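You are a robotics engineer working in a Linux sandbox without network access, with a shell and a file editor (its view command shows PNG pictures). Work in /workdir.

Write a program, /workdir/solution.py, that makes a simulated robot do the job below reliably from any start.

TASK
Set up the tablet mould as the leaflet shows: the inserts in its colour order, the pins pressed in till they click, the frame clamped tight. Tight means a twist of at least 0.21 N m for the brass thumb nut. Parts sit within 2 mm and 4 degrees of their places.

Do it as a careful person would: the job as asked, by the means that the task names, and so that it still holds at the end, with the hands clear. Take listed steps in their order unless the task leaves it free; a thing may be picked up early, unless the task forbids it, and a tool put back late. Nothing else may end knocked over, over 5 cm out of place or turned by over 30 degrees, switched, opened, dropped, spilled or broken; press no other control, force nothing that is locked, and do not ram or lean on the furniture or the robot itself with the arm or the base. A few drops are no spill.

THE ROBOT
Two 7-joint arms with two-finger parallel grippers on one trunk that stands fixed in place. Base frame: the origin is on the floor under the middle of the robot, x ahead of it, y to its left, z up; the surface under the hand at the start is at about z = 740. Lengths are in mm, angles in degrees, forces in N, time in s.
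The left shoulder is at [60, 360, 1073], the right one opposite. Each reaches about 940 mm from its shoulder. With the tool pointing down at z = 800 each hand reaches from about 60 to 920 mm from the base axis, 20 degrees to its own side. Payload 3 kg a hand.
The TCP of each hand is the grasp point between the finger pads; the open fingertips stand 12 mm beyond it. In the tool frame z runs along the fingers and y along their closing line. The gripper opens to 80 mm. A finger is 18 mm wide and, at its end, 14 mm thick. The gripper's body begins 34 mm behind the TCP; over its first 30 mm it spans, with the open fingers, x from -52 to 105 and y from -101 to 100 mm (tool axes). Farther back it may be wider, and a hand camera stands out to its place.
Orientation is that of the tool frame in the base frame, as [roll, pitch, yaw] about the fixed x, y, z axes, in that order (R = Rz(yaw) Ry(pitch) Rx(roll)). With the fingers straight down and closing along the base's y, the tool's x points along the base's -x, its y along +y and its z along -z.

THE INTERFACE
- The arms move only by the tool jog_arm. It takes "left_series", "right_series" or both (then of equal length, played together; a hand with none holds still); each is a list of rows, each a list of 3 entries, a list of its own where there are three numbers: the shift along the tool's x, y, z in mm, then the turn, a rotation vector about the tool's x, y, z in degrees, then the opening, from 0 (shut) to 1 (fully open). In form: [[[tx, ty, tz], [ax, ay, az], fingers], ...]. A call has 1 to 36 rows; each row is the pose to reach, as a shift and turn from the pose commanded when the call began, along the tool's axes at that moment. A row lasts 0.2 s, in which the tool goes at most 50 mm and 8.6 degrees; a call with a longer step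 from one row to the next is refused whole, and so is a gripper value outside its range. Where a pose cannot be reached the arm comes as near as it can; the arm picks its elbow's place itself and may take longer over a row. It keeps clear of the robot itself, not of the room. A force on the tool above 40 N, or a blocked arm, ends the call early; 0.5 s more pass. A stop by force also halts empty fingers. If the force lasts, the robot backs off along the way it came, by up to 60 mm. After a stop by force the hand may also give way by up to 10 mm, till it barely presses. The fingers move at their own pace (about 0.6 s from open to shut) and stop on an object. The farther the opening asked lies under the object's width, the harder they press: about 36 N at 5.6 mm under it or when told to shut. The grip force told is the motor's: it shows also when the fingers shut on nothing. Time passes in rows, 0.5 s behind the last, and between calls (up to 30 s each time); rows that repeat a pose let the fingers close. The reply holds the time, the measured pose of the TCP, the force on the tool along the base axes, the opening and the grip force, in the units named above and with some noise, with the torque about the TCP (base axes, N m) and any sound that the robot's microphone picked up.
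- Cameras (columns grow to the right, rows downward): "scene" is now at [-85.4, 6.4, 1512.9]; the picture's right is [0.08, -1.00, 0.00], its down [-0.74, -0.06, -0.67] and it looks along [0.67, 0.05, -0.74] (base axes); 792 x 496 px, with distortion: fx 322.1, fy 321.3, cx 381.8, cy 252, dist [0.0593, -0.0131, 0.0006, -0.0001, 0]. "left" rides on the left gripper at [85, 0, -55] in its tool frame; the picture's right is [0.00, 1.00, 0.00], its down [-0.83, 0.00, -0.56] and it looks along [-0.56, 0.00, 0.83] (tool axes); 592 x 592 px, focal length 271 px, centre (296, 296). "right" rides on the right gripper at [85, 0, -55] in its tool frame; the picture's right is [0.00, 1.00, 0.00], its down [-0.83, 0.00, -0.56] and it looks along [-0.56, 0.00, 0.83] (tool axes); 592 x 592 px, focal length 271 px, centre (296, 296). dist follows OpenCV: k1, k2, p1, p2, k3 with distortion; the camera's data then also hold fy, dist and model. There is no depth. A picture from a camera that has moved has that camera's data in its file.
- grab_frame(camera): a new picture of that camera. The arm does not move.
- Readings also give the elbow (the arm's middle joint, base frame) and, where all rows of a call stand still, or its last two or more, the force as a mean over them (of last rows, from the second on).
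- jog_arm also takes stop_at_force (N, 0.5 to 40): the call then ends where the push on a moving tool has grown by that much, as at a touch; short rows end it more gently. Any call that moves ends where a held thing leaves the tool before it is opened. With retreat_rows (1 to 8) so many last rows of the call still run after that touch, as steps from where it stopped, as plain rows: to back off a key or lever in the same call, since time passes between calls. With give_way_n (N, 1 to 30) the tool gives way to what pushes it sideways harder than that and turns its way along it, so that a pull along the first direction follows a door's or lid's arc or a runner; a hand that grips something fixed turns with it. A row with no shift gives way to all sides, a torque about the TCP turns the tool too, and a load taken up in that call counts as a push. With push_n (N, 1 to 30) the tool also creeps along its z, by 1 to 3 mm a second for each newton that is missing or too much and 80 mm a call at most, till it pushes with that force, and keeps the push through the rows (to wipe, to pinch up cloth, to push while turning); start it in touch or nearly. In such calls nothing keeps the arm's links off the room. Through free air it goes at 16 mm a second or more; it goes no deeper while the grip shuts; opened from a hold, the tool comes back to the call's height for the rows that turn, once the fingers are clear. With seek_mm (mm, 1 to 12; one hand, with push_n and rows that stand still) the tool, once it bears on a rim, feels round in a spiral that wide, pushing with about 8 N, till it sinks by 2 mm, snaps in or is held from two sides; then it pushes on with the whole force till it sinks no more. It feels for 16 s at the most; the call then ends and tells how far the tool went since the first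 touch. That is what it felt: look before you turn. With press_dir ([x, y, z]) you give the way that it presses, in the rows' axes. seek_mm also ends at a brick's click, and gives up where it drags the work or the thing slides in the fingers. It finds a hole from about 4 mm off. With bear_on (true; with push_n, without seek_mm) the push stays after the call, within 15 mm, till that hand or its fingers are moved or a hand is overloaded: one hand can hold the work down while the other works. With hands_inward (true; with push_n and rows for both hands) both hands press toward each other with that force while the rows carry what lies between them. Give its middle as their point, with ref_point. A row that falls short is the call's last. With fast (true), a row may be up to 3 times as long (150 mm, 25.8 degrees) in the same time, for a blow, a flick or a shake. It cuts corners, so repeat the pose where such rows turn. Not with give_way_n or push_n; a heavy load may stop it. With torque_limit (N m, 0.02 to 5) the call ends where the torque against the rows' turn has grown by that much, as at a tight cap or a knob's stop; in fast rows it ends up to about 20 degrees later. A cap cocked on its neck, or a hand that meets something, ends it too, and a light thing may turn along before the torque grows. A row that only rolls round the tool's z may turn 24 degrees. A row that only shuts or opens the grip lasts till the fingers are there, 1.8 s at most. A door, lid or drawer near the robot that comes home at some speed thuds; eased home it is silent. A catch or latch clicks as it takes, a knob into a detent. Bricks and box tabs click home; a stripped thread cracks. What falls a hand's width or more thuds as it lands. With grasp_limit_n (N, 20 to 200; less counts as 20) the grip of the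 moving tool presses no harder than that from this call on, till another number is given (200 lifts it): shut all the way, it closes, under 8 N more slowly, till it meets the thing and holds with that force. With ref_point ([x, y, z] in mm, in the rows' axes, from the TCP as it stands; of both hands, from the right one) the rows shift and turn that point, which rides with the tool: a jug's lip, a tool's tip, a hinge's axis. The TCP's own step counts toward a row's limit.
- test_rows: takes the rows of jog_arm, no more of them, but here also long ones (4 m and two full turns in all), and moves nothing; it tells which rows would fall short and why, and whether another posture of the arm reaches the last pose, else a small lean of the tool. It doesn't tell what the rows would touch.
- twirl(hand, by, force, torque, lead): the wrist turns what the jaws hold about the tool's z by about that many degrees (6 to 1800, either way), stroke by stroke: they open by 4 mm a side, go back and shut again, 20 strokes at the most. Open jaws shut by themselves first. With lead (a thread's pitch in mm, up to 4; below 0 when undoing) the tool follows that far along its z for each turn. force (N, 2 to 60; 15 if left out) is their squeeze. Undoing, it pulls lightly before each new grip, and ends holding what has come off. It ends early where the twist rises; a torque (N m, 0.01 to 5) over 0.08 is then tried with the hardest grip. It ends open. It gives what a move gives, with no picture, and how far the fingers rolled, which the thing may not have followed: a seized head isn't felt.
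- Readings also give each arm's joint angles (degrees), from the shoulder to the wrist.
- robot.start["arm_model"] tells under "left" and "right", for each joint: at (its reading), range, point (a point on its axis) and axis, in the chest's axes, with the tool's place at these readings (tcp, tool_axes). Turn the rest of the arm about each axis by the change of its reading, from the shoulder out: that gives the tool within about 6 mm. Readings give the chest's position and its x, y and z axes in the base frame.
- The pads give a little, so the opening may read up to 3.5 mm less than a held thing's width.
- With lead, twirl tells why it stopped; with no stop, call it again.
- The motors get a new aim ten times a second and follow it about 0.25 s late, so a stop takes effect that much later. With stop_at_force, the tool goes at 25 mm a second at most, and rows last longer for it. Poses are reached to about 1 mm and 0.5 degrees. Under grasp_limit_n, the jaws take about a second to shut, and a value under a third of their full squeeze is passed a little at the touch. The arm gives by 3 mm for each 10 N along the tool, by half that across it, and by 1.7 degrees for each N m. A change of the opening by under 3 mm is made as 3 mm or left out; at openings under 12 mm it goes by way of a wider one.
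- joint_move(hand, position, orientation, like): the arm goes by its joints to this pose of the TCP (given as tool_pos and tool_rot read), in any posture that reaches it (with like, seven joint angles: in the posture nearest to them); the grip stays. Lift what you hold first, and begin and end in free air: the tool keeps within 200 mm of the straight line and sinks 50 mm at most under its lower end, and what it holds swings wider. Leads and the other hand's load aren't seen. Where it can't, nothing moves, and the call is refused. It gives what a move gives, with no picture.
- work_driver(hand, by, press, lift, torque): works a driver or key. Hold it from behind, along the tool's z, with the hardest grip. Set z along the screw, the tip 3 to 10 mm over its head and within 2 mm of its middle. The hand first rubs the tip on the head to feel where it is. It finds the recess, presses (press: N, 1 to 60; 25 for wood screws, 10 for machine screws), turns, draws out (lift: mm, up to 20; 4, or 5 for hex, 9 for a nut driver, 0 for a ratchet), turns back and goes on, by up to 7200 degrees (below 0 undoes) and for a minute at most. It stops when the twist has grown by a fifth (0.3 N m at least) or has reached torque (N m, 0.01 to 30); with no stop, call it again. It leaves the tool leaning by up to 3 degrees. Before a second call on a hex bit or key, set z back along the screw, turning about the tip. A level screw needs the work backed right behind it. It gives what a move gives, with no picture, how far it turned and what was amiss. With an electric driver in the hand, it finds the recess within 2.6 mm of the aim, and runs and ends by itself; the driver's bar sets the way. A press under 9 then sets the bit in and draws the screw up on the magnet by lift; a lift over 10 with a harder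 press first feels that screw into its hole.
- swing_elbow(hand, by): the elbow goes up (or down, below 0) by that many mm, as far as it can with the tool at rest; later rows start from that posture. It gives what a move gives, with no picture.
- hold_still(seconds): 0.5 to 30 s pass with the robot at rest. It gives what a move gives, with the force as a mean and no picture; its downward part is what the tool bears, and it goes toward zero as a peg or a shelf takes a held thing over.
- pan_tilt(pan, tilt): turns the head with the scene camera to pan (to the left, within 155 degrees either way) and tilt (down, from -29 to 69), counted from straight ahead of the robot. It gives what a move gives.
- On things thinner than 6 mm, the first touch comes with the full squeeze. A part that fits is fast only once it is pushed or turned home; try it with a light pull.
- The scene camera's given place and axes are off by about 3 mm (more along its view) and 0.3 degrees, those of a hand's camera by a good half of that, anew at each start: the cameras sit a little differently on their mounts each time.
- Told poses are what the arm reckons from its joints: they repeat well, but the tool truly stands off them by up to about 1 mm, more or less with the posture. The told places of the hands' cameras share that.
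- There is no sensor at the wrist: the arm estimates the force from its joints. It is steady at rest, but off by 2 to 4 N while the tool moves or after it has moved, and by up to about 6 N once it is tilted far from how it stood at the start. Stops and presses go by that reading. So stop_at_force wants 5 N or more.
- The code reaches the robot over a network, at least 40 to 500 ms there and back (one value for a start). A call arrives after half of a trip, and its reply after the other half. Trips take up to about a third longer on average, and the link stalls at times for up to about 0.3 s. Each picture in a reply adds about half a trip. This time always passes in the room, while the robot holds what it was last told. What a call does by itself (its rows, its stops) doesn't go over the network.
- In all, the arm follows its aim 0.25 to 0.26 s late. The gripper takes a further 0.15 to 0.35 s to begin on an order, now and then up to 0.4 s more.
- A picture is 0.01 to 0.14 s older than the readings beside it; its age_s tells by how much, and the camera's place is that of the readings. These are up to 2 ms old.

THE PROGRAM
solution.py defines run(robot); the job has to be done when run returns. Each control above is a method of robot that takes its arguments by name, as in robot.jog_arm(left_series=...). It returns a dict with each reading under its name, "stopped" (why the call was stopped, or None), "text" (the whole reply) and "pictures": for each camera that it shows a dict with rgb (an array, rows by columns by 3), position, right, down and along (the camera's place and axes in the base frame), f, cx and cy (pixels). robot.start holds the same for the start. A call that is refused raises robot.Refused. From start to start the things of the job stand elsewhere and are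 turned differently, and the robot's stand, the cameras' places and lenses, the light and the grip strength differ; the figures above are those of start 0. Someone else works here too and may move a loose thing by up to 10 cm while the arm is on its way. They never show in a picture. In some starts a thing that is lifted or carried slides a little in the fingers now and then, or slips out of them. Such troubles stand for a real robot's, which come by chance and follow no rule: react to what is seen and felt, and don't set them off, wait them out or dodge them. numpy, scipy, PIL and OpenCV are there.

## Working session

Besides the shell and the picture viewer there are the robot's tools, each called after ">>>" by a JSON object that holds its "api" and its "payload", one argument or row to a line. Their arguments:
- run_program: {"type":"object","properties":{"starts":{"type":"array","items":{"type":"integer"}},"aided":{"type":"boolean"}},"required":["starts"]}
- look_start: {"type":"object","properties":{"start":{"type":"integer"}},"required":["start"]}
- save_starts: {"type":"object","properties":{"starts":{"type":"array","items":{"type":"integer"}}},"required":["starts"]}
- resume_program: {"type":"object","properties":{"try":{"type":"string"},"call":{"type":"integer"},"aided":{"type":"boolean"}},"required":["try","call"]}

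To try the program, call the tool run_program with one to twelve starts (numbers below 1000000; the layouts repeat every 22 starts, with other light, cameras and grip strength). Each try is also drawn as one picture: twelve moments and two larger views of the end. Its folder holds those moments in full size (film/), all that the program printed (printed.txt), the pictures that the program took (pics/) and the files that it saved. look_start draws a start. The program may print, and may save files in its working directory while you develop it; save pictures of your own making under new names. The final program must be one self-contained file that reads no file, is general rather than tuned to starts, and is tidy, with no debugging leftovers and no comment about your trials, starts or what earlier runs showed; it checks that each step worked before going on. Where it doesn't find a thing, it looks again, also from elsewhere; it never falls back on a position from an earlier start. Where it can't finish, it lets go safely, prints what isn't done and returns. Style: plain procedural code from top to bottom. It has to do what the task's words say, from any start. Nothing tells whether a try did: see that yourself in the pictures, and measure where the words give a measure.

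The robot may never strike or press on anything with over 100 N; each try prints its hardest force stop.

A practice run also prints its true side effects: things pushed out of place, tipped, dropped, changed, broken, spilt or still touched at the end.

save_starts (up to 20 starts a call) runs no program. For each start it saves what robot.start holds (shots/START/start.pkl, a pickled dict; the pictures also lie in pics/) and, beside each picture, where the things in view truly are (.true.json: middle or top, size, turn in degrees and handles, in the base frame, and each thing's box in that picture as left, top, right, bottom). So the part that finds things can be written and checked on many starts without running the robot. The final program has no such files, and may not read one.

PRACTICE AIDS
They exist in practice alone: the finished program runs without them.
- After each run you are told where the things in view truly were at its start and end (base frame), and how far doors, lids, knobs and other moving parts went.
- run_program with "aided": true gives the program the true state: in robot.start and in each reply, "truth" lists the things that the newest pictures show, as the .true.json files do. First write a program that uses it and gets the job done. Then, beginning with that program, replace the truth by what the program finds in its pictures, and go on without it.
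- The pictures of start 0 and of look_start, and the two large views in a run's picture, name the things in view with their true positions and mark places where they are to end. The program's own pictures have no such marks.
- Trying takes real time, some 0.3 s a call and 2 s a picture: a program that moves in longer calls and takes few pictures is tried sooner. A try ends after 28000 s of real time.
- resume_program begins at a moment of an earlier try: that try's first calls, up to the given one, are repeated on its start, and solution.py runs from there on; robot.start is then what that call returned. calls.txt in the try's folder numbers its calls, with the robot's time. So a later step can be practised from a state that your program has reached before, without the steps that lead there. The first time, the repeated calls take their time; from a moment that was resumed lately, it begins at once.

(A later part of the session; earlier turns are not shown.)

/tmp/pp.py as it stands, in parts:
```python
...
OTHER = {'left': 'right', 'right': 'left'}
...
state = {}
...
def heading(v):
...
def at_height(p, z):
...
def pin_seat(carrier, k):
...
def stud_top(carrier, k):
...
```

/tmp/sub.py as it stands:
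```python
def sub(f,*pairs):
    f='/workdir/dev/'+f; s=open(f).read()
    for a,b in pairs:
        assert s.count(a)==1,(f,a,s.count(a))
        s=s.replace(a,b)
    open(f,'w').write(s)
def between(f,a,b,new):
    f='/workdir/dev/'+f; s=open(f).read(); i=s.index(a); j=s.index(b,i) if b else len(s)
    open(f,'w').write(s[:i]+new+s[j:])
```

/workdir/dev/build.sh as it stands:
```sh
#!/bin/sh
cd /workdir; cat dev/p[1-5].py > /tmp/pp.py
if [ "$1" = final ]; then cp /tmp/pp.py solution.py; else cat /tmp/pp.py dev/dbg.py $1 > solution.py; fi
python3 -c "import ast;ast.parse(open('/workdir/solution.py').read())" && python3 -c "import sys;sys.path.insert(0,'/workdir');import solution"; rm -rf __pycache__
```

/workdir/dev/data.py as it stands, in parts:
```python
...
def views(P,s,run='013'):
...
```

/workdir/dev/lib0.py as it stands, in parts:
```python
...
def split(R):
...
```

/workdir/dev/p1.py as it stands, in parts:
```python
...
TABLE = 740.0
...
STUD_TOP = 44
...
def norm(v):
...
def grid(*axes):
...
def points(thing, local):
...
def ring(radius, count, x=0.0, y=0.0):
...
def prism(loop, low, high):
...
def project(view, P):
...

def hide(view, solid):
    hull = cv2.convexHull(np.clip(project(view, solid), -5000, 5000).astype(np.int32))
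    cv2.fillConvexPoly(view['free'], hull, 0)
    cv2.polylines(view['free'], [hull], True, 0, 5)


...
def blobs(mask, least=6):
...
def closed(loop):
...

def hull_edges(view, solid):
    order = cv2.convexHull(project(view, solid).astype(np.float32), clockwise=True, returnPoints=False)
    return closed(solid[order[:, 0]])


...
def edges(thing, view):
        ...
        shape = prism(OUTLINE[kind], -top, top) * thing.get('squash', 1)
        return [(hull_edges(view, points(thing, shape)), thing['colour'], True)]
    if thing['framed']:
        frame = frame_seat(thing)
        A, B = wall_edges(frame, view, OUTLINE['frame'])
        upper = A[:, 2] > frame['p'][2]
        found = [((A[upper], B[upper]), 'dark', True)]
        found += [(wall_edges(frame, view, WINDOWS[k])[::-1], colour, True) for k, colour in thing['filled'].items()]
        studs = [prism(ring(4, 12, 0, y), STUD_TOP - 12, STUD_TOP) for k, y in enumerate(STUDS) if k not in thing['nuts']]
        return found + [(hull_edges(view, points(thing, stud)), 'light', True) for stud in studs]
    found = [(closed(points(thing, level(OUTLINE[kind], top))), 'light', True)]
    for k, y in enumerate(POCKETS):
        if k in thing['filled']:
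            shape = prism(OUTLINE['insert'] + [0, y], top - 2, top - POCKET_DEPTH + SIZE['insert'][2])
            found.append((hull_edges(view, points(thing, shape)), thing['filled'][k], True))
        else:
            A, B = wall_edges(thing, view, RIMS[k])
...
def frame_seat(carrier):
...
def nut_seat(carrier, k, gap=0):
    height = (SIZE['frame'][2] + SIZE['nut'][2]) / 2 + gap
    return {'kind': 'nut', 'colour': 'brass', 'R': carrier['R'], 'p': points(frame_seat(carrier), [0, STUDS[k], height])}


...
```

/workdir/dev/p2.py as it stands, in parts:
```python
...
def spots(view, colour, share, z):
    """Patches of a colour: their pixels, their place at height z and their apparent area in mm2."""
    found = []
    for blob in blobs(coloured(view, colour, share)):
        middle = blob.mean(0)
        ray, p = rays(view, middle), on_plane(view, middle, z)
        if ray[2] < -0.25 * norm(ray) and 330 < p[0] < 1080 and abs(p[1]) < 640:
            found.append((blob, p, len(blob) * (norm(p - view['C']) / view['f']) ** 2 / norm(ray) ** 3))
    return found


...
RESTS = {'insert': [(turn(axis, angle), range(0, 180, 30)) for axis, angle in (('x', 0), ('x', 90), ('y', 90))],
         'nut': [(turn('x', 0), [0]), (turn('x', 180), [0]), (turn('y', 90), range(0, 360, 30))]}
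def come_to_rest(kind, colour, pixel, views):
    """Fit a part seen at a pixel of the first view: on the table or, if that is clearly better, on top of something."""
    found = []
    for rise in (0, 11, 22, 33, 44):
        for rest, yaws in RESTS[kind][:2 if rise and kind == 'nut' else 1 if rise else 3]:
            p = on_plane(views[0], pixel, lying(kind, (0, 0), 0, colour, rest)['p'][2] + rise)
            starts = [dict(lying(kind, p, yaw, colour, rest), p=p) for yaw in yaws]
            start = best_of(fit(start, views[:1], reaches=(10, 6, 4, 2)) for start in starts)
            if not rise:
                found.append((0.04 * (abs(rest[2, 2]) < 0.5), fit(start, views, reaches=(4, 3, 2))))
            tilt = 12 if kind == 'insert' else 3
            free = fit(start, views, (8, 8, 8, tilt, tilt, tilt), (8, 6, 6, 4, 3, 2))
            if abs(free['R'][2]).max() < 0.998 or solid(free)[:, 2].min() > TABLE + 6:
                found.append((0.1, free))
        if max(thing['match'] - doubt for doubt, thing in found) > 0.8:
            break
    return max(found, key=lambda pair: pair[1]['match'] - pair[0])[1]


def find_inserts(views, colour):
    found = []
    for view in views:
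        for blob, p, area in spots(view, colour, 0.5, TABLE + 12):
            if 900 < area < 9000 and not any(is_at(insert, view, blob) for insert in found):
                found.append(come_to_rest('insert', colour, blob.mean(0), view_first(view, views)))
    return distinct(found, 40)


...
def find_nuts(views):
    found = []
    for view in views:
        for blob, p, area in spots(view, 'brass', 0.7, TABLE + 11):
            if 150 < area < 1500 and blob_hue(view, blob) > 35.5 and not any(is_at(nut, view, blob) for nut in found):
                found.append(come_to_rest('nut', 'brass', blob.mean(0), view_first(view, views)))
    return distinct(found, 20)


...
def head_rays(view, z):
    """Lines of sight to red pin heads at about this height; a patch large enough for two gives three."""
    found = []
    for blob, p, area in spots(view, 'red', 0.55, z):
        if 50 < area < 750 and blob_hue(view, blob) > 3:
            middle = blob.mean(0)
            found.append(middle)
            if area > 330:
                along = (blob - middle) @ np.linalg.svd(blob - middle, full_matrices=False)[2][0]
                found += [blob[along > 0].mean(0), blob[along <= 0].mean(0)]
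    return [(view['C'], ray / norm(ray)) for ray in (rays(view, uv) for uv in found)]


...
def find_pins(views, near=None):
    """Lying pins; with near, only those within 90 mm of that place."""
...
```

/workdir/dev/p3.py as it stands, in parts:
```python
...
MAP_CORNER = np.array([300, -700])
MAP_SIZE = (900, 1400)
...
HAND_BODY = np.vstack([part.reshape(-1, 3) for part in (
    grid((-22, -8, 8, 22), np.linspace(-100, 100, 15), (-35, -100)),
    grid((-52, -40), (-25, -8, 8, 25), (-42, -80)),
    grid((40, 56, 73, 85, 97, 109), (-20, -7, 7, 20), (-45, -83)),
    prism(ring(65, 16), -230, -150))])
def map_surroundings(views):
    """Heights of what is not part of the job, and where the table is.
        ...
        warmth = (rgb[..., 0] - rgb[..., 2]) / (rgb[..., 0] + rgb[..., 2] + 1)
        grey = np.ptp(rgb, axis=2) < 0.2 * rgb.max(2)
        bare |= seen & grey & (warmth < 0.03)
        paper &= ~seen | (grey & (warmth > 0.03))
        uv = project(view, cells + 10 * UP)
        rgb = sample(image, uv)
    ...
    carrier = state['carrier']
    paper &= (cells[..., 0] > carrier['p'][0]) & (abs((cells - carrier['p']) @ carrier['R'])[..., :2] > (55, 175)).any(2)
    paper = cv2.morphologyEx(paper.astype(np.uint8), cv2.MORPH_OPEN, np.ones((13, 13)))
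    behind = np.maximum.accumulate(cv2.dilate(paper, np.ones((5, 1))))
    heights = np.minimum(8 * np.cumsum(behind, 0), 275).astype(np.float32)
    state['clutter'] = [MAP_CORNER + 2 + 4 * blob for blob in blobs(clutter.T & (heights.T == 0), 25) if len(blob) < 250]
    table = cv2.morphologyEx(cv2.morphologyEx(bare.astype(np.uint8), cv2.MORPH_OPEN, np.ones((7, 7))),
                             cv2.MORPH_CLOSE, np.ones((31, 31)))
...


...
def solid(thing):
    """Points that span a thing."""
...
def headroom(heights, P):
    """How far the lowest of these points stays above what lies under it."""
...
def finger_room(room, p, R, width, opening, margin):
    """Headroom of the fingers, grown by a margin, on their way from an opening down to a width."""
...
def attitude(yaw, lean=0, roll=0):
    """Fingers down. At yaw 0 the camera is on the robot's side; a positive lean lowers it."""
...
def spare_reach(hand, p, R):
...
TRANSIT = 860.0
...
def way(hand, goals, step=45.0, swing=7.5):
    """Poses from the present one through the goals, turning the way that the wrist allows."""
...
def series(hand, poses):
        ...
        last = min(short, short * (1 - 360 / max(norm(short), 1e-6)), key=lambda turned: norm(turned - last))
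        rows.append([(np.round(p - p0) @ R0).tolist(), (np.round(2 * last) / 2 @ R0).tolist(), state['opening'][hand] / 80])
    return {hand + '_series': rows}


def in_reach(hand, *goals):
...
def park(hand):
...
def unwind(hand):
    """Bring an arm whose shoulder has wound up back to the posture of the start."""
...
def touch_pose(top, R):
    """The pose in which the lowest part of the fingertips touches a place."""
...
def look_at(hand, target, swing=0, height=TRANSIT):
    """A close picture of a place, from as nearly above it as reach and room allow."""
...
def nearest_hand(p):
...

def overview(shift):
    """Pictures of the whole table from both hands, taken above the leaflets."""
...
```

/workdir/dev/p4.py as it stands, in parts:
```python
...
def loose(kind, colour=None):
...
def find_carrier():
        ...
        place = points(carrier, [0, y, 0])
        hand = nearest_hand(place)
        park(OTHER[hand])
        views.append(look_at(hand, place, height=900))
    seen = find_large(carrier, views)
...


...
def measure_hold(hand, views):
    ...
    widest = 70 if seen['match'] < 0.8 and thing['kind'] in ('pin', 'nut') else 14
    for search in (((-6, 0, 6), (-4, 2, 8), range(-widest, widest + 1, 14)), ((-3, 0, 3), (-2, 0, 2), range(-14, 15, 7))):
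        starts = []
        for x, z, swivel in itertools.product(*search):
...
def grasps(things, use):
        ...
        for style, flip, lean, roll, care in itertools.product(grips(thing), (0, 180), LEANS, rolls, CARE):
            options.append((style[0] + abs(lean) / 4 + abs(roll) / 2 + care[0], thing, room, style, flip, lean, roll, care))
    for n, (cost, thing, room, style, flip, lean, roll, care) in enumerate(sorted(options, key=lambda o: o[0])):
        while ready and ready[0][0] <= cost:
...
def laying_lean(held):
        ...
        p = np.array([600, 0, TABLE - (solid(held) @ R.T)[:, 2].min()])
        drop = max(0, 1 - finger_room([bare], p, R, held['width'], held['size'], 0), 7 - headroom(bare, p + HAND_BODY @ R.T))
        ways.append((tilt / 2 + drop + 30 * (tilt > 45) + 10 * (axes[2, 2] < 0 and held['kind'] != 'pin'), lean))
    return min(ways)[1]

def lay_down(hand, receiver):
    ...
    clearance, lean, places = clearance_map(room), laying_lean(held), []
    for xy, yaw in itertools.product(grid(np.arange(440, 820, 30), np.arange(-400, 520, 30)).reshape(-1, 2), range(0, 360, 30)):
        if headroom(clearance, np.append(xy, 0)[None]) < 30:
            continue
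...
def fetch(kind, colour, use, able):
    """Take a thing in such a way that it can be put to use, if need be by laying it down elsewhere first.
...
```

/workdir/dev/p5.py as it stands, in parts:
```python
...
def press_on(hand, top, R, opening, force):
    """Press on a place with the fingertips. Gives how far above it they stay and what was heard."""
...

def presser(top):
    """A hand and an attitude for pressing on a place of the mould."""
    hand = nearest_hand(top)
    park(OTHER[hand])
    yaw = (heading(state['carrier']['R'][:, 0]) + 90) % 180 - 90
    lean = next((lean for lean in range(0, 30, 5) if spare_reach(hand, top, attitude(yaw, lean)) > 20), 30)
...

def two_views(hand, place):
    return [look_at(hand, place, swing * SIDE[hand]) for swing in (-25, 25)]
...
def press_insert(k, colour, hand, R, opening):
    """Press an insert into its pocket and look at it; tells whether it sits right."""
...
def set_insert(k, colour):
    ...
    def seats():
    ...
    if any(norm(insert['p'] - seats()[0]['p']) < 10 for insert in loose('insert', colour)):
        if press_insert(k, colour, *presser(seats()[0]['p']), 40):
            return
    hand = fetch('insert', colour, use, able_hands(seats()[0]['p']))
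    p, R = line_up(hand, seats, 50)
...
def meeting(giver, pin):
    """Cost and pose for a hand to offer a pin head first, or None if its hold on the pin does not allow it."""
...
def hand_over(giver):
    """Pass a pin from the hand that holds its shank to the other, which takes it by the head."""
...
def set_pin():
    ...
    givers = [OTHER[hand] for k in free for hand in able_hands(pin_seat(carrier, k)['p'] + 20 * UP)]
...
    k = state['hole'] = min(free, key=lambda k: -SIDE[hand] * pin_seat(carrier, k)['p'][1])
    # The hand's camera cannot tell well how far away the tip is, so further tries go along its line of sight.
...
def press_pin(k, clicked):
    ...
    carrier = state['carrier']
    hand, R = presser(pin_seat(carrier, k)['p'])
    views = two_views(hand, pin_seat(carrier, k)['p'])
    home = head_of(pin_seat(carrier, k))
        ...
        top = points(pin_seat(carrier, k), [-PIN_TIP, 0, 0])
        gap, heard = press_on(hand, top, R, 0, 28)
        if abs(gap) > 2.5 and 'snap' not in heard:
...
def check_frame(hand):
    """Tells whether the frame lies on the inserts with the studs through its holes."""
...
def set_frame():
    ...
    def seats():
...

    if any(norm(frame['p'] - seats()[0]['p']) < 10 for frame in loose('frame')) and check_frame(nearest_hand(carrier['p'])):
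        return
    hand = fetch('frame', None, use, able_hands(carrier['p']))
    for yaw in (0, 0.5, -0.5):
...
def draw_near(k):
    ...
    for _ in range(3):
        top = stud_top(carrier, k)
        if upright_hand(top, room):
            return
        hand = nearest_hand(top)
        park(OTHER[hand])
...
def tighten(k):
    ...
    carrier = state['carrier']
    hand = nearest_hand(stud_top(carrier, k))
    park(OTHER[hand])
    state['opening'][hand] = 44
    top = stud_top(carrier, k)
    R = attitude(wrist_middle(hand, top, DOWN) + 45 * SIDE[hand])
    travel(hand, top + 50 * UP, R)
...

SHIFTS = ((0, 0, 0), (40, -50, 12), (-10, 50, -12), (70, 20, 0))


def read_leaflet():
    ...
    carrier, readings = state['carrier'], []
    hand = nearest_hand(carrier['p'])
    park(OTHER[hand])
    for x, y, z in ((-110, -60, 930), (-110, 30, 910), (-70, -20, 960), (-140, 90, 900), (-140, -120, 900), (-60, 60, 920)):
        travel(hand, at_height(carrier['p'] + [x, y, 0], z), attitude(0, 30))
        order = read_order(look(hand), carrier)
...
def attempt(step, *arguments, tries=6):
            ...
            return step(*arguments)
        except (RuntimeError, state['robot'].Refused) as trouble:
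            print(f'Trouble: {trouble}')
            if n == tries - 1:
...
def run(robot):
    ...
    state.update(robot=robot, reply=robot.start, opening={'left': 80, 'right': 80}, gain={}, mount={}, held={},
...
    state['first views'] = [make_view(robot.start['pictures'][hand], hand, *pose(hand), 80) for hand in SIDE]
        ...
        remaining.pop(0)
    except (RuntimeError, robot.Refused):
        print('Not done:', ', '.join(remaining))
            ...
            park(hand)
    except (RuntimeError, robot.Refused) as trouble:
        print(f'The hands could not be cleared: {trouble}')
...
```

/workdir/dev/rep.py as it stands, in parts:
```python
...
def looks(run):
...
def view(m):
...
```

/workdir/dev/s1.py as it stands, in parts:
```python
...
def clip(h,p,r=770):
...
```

```bash
cd /workdir/dev; cat > /tmp/e6.py <<'EOF'
exec(open('/tmp/sub.py').read())
between('p5.py',"def presser(top):","def two_views",'''def pressing_attitude(hand, top):
    """An attitude in which a hand can press on a place of the mould, as upright as reach allows."""
    unwind(hand)
    yaw = (heading(state['carrier']['R'][:, 0]) + 90) % 180 - 90
    for lean in range(0, 35, 5):
        p, R = touch_pose(top, attitude(yaw, lean))
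        if spare_reach(hand, p, R) > 20 and in_reach(hand, (at_height(p, TRANSIT), R), (p, R)):
            break
    return R


def hand_at(place):
    """The hand that is to work at a place, once the other is out of its way."""
    hand = nearest_hand(place)
    park(OTHER[hand])
    return hand


''')
sub('p5.py',
("""        if press_insert(k, colour, *presser(seats()[0]['p']), 40):
            return
""","""        hand = hand_at(seats()[0]['p'])
        if press_insert(k, colour, hand, pressing_attitude(hand, seats()[0]['p']), 40):
            return
"""),
("    hand, R = presser(pin_seat(carrier, k)['p'])\n","    hand = hand_at(pin_seat(carrier, k)['p'])\n"),
("press_on(hand, top, R, 0, 28)","press_on(hand, top, pressing_attitude(hand, top), 0, 28)"),
("""        hand = nearest_hand(top)
        park(OTHER[hand])
        R = attitude(heading(from""","""        hand = hand_at(top)
        R = attitude(heading(from"""),
("""    hand = nearest_hand(stud_top(carrier, k))
    park(OTHER[hand])
    state['opening'][hand] = 44
    top = stud_top(carrier, k)
""","""    top = stud_top(carrier, k)
    hand = hand_at(top)
    state['opening'][hand] = 44
"""),
("""    hand = nearest_hand(carrier['p'])
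    park(OTHER[hand])
    for x, y, z""","""    hand = hand_at(carrier['p'])
    for x, y, z"""),
("""def hand_at(place):
    \"\"\"The hand that is to work at a place, once the other is out of its way.\"\"\"
    hand = nearest_hand(place)
    park(OTHER[hand])
    return hand


""",""))
sub('p3.py',("""def overview(shift):""",'''def hand_at(place):
    """The hand that is to work at a place, once the other is out of its way."""
    hand = nearest_hand(place)
    park(OTHER[hand])
    return hand


def overview(shift):'''))
sub('p4.py',("""        hand = nearest_hand(place)
        park(OTHER[hand])
        views.append(look_at(hand, place, height=900))""","""        views.append(look_at(hand_at(place), place, height=900))"""))
EOF
python3 /tmp/e6.py; for r in ../runs/02[1-6]*; do grep -h 'Trouble' $r/printed.txt | sed 's/stopped in row [0-9]* (\(left\|right\) hand)//; s/; the comm.*//; s/Trouble: //' | sort | uniq -c | sed "s/^ */$(basename $r) /" | cut -c1-130; done
```

```text
021_start1 1 the left hand was stopped: : the held thing left the tool
021_start1 1 the pink insert has moved
021_start2 1 the right hand was stopped: : the held thing left the tool
021_start4 6 there is no way to take the red pin
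021_start7 1 the fingers missed the red pin
021_start7 1 the pink insert has moved
022_start18 1 the brass nut has moved
022_start5 1 the left hand was stopped: : the held thing left the tool
022_start5 1 the pink insert has moved
023_start37 1 the fingers missed the green insert
023_start37 1 the fingers missed the red pin
023_start37 1 the right hand was stopped: : the held thing left the tool
023_start38 1 the right hand was stopped: : the held thing left the tool
023_start42 1 the green insert has moved
023_start43 1 the red pin is no longer where it was
023_start43 6 the red pin is not to be seen
024_start30 1 something is in the way of the pink insert
024_start32 1 the leaflet cannot be read
024_start65 1 the left hand was stopped: : the force on the tool passed its limit at 40 N (the readings are from after the stop)
025_start33 1 the fingers missed the brass nut
025_start33 1 the red pin has turned in the fingers
025_start33 1 there is no way to take the red pin
025_start34 6 there is no way to take the red pin
025_start35 2 a pin does not stand in its hole
025_start35 1 no useful grip on the pink insert was found
025_start35 1 the left hand was stopped: : the held thing left the tool
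025_start35 1 the pin does not find its hole
025_start35 5 the red pin is not to be seen
025_start35 1 there is no way to take the red pin
025_start41 1 the brass nut has moved
026_start24 1 the right hand falls short
026_start39 1 the red pin has moved
026_start59 1 the left hand falls short
026_start60 1 the left hand was stopped: : the held thing left the tool
026_start87 1 the purple insert does not reach its place as it is held
```

```bash
cd /workdir/dev; ./build.sh final; cd ..; python3 - <<'EOF'
import ast,re
s=open('solution.py').read(); t=ast.parse(s)
names=[n.name for n in t.body if isinstance(n,ast.FunctionDef)]+[x.id for n in t.body if isinstance(n,ast.Assign) for x in n.targets if isinstance(x,ast.Name)]
print('unused',[n for n in names if len(re.findall(r'\b'+n+r'\b',s))<2])
print('dups',[n for n in set(names) if names.count(n)>1])
for f in ast.walk(t):
    if isinstance(f,ast.FunctionDef):
        st={x.id for x in ast.walk(f) if isinstance(x,ast.Name) and isinstance(x.ctx,ast.Store)}|{a.arg for a in f.args.args}
        ld={x.id for x in ast.walk(f) if isinstance(x,ast.Name) and isinstance(x.ctx,ast.Load)}
        u=st-ld-{'_'}
        sh=st&set(names)
        if u or sh: print(f.name,'unused',u,'shadows',sh)
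for i,l in enumerate(s.split('\n'),1):
    if len(l)>120: print(i,len(l),l.strip()[:70])
print(len(s.split('\n')))
print(re.findall(r"state\['([a-z ]+)'\]",s).__len__(), sorted(set(re.findall(r"state\['([a-z ]+)'\]",s))))
EOF
grep -n "print(" solution.py; grep -n "truth\|open(\|pickle" solution.py
```

```text
unused []
dups []
hide unused set() shadows {'solid'}
hull_edges unused set() shadows {'solid'}
come_to_rest unused set() shadows {'rise'}
find_inserts unused {'p'} shadows set()
find_nuts unused {'p'} shadows set()
head_rays unused {'p'} shadows set()
map_surroundings unused set() shadows {'behind'}
279 122 studs = [prism(ring(4, 12, 0, y), STUD_TOP - 12, STUD_TOP) for k, y in
441 121 return {'kind': 'nut', 'colour': 'brass', 'R': carrier['R'], 'p': poin
708 121 paper &= (cells[..., 0] > carrier['p'][0]) & (abs((cells - carrier['p'
712 121 state['clutter'] = [MAP_CORNER + 2 + 4 * blob for blob in blobs(clutte
881 124 rows.append([(np.round(p - p0) @ R0).tolist(), (np.round(2 * last) / 2
1203 122 for search in (((-6, 0, 6), (-4, 2, 8), range(-widest, widest + 1, 14)
1282 124 options.append((style[0] + abs(lean) / 4 + abs(roll) / 2 + care[0], th
1369 125 drop = max(0, 1 - finger_room([bare], p, R, held['width'], held['size'
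1378 128 for xy, yaw in itertools.product(grid(np.arange(440, 820, 30), np.aran
1702 123 hand = hand_over(fetch('pin', 'red', lambda hand, held, room: meeting(
1763 124 if any(norm(frame['p'] - seats()[0]['p']) < 10 for frame in loose('fra
1906 124 for x, y, z in ((-110, -60, 930), (-110, 30, 910), (-70, -20, 960), (-
2002
117 ['carrier', 'clutter', 'first views', 'gain', 'held', 'hole', 'leads', 'loose', 'mount', 'opening', 'order', 'reply', 'robot', 'span', 'surroundings', 'table', 'tried']
743:def footprint(P):
751:    shapes += [(TABLE + 22, [footprint((patch[:, None] + ring(2.8, 4)).reshape(-1, 2))]) for patch in state['clutter']]
756:                shapes.append((part[:, 2].max(), [footprint(part)]))
761:            shapes.append((solid(thing)[:, 2].max(), [footprint(solid(thing))]))
953:        print(f'The {hand} arm keeps its posture: {trouble}')
1942:            print(f'Trouble: {trouble}')
1993:        print('Not done:', ', '.join(remaining))
1999:        print(f'The hands could not be cleared: {trouble}')
2001:        print('The mould is set up:', ', '.join(state['order']))
```

```bash
cd /workdir/dev; cat > /tmp/e7.py <<'EOF'
exec(open('/tmp/sub.py').read())
sub('p1.py',
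("""def hide(view, solid):
    hull = cv2.convexHull(np.clip(project(view, solid), -5000""","""def hide(view, corners):
    hull = cv2.convexHull(np.clip(project(view, corners), -5000"""),
("""def hull_edges(view, solid):
    order = cv2.convexHull(project(view, solid).astype(np.float32), clockwise=True, returnPoints=False)
    return closed(solid[order[:, 0]])""","""def hull_edges(view, corners):
    order = cv2.convexHull(project(view, corners).astype(np.float32), clockwise=True, returnPoints=False)
    return closed(corners[order[:, 0]])"""),
("""        studs = [prism(ring(4, 12, 0, y), STUD_TOP - 12, STUD_TOP) for k, y in enumerate(STUDS) if k not in thing['nuts']]""",
"""        studs = [prism(ring(4, 12, 0, y), STUD_TOP - 12, STUD_TOP)
                 for k, y in enumerate(STUDS) if k not in thing['nuts']]"""),
("""    return {'kind': 'nut', 'colour': 'brass', 'R': carrier['R'], 'p': points(frame_seat(carrier), [0, STUDS[k], height])}""",
"""    return {'kind': 'nut', 'colour': 'brass', 'R': carrier['R'],
            'p': points(frame_seat(carrier), [0, STUDS[k], height])}"""))
sub('p2.py',
("""    for rise in (0, 11, 22, 33, 44):
        for rest, yaws in RESTS[kind][:2 if rise and kind == 'nut' else 1 if rise else 3]:""","""    for raised in (0, 11, 22, 33, 44):
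        for rest, yaws in RESTS[kind][:2 if raised and kind == 'nut' else 1 if raised else 3]:"""),
("['p'][2] + rise)","['p'][2] + raised)"),("            if not rise:\n","            if not raised:\n"),
("their pixels, their place at height z and their apparent area in mm2.","their pixels and their apparent area in mm2 at height z."),
("found.append((blob, p, len(blob)","found.append((blob, len(blob)"),
("for blob, p, area in spots(view, colour","for blob, area in spots(view, colour"),
("for blob, p, area in spots(view, 'brass'","for blob, area in spots(view, 'brass'"),
("for blob, p, area in spots(view, 'red'","for blob, area in spots(view, 'red'"))
sub('p3.py',
("""    paper &= (cells[..., 0] > carrier['p'][0]) & (abs((cells - carrier['p']) @ carrier['R'])[..., :2] > (55, 175)).any(2)
""","""    paper &= cells[..., 0] > carrier['p'][0]
    paper &= (abs((cells - carrier['p']) @ carrier['R'])[..., :2] > (55, 175)).any(2)
"""),
("""    behind = np.maximum.accumulate(""","""    beyond = np.maximum.accumulate("""),("np.cumsum(behind, 0)","np.cumsum(beyond, 0)"),
("""    state['clutter'] = [MAP_CORNER + 2 + 4 * blob for blob in blobs(clutter.T & (heights.T == 0), 25) if len(blob) < 250]
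""","""    patches = blobs(clutter.T & (heights.T == 0), 25)
    state['clutter'] = [MAP_CORNER + 2 + 4 * patch for patch in patches if len(patch) < 250]
"""),
("""        rows.append([(np.round(p - p0) @ R0).tolist(), (np.round(2 * last) / 2 @ R0).tolist(), state['opening'][hand] / 80])
""","""        shift, swing = np.round(p - p0) @ R0, np.round(2 * last) / 2 @ R0
        rows.append([shift.tolist(), swing.tolist(), state['opening'][hand] / 80])
"""))
sub('p4.py',
("""    for search in (((-6, 0, 6), (-4, 2, 8), range(-widest, widest + 1, 14)), ((-3, 0, 3), (-2, 0, 2), range(-14, 15, 7))):
""","""    coarse = (-6, 0, 6), (-4, 2, 8), range(-widest, widest + 1, 14)
    fine = (-3, 0, 3), (-2, 0, 2), range(-14, 15, 7)
    for search in (coarse, fine):
"""),
("""            options.append((style[0] + abs(lean) / 4 + abs(roll) / 2 + care[0], thing, room, style, flip, lean, roll, care))
""","""            cost = style[0] + abs(lean) / 4 + abs(roll) / 2 + care[0]
            options.append((cost, thing, room, style, flip, lean, roll, care))
"""),
("""        drop = max(0, 1 - finger_room([bare], p, R, held['width'], held['size'], 0), 7 - headroom(bare, p + HAND_BODY @ R.T))
""","""        drop = max(0, 1 - finger_room([bare], p, R, held['width'], held['size'], 0),
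                   7 - headroom(bare, p + HAND_BODY @ R.T))
"""),
("""    for xy, yaw in itertools.product(grid(np.arange(440, 820, 30), np.arange(-400, 520, 30)).reshape(-1, 2), range(0, 360, 30)):
""","""    cells = grid(np.arange(440, 820, 30), np.arange(-400, 520, 30)).reshape(-1, 2)
    for xy, yaw in itertools.product(cells, range(0, 360, 30)):
"""))
sub('p5.py',
("""    hand = hand_over(fetch('pin', 'red', lambda hand, held, room: meeting(hand, held) if hand in givers else None, givers))
""","""
    def use(hand, held, _):
        return meeting(hand, held) if hand in givers else None

    hand = hand_over(fetch('pin', 'red', use, givers))
"""),
("""    if any(norm(frame['p'] - seats()[0]['p']) < 10 for frame in loose('frame')) and check_frame(nearest_hand(carrier['p'])):
        return
""","""    if any(norm(frame['p'] - seats()[0]['p']) < 10 for frame in loose('frame')):
        if check_frame(nearest_hand(carrier['p'])):
            return
"""),
("""    for x, y, z in ((-110, -60, 930), (-110, 30, 910), (-70, -20, 960), (-140, 90, 900), (-140, -120, 900), (-60, 60, 920)):
""","""    for x, y, z in READING_PLACES:
"""),
("""SHIFTS = ((0, 0, 0), (40, -50, 12), (-10, 50, -12), (70, 20, 0))
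""","""# Each new overview is taken from elsewhere: x, y and yaw.
SHIFTS = ((0, 0, 0), (40, -50, 12), (-10, 50, -12), (70, 20, 0))
# Where a hand reads the leaflet: x and y from the carrier, and height.
READING_PLACES = ((-110, -60, 930), (-110, 30, 910), (-70, -20, 960), (-140, 90, 900), (-140, -120, 900), (-60, 60, 920))
TROUBLES = (RuntimeError, ValueError, LookupError)
"""),
("except (RuntimeError, state['robot'].Refused) as trouble:","except (*TROUBLES, state['robot'].Refused) as trouble:"),
("except (RuntimeError, robot.Refused):","except (*TROUBLES, robot.Refused):"),
("except (RuntimeError, robot.Refused) as trouble:","except (*TROUBLES, robot.Refused) as trouble:"),
("carrier=carrier, loose=[], leads=[], tried=[], hole=None)","carrier=carrier, loose=[], leads=[], tried=[], hole=None,\n                 clutter=[], surroundings=np.full(MAP_SIZE, TABLE, np.float32))"),
("(-140, -120, 900), (-60, 60, 920))","(-140, -120, 900),\n                  (-60, 60, 920))"))
EOF
python3 /tmp/e7.py; ./build.sh final; awk 'length>120' ../solution.py; sed -n '/^def run(robot)/,$p' ../solution.py; python3 - <<'EOF'
exec(open('/workdir/dev/rep.py').read())
L=looks('026_start56'); ns=[n for n,m in L.items() if 'overview' in m['callers']][:4]
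vs=[view(L[n]) for n in ns]; state['carrier']=L[max(L)]['state']['carrier']
map_surroundings(vs); print(len(state['clutter']),[(t['p'],round(t['match'],2)) for t in find_nuts(vs)+find_pins(vs)+find_inserts(vs,'pink')])
EOF
```

```text
def run(robot):
    carrier = dict(lying('carrier', (700, 80), 0), match=0, filled={}, pinned=[], framed=False, nuts=[])
    state.update(robot=robot, reply=robot.start, opening={'left': 80, 'right': 80}, gain={}, mount={}, held={},
                 carrier=carrier, loose=[], leads=[], tried=[], hole=None,
                 clutter=[], surroundings=np.full(MAP_SIZE, TABLE, np.float32))
    state['first views'] = [make_view(robot.start['pictures'][hand], hand, *pose(hand), 80) for hand in SIDE]
    remaining = ['the inserts', 'the pins', 'the frame', 'the nuts']
    try:
        attempt(find_parts)
        attempt(read_leaflet)
        for k, colour in enumerate(state['order']):
            attempt(set_insert, k, colour)
        remaining.pop(0)
        for _ in POCKETS:
            attempt(pin_step)
        remaining.pop(0)
        attempt(set_frame)
        remaining.pop(0)
        for k in range(2):
            attempt(draw_near, k)
        for k in range(2):
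            attempt(nut_step, k, False)
        for k in (0, 1, 0, 1):
            attempt(nut_step, k, True)
        remaining.pop(0)
    except (*TROUBLES, robot.Refused):
        print('Not done:', ', '.join(remaining))
    try:
        free_hands()
        for hand in SIDE:
            park(hand)
    except (*TROUBLES, robot.Refused) as trouble:
        print(f'The hands could not be cleared: {trouble}')
    if not remaining:
        print('The mould is set up:', ', '.join(state['order']))
6 [(array([731.7, -54.2, 748. ]), np.float32(0.91)), (array([ 452.7, -168. ,  748.1]), np.float32(0.87)), (array([ 735.5, -203.8,  746.1]), np.float32(0.86)), (array([ 488.7, -228.1,  747.8]), np.float32(0.86)), (array([728.9, 210.4, 746.3]), np.float32(0.79)), (array([ 610. , -113.9,  747.5]), np.float32(0.74)), (array([712.6, 408.4, 749. ]), np.float32(0.93)), (array([ 629.5, -321.6,  749. ]), np.float32(0.29)), (array([ 924.2, -587.9,  749. ]), np.float32(0.24))]
```

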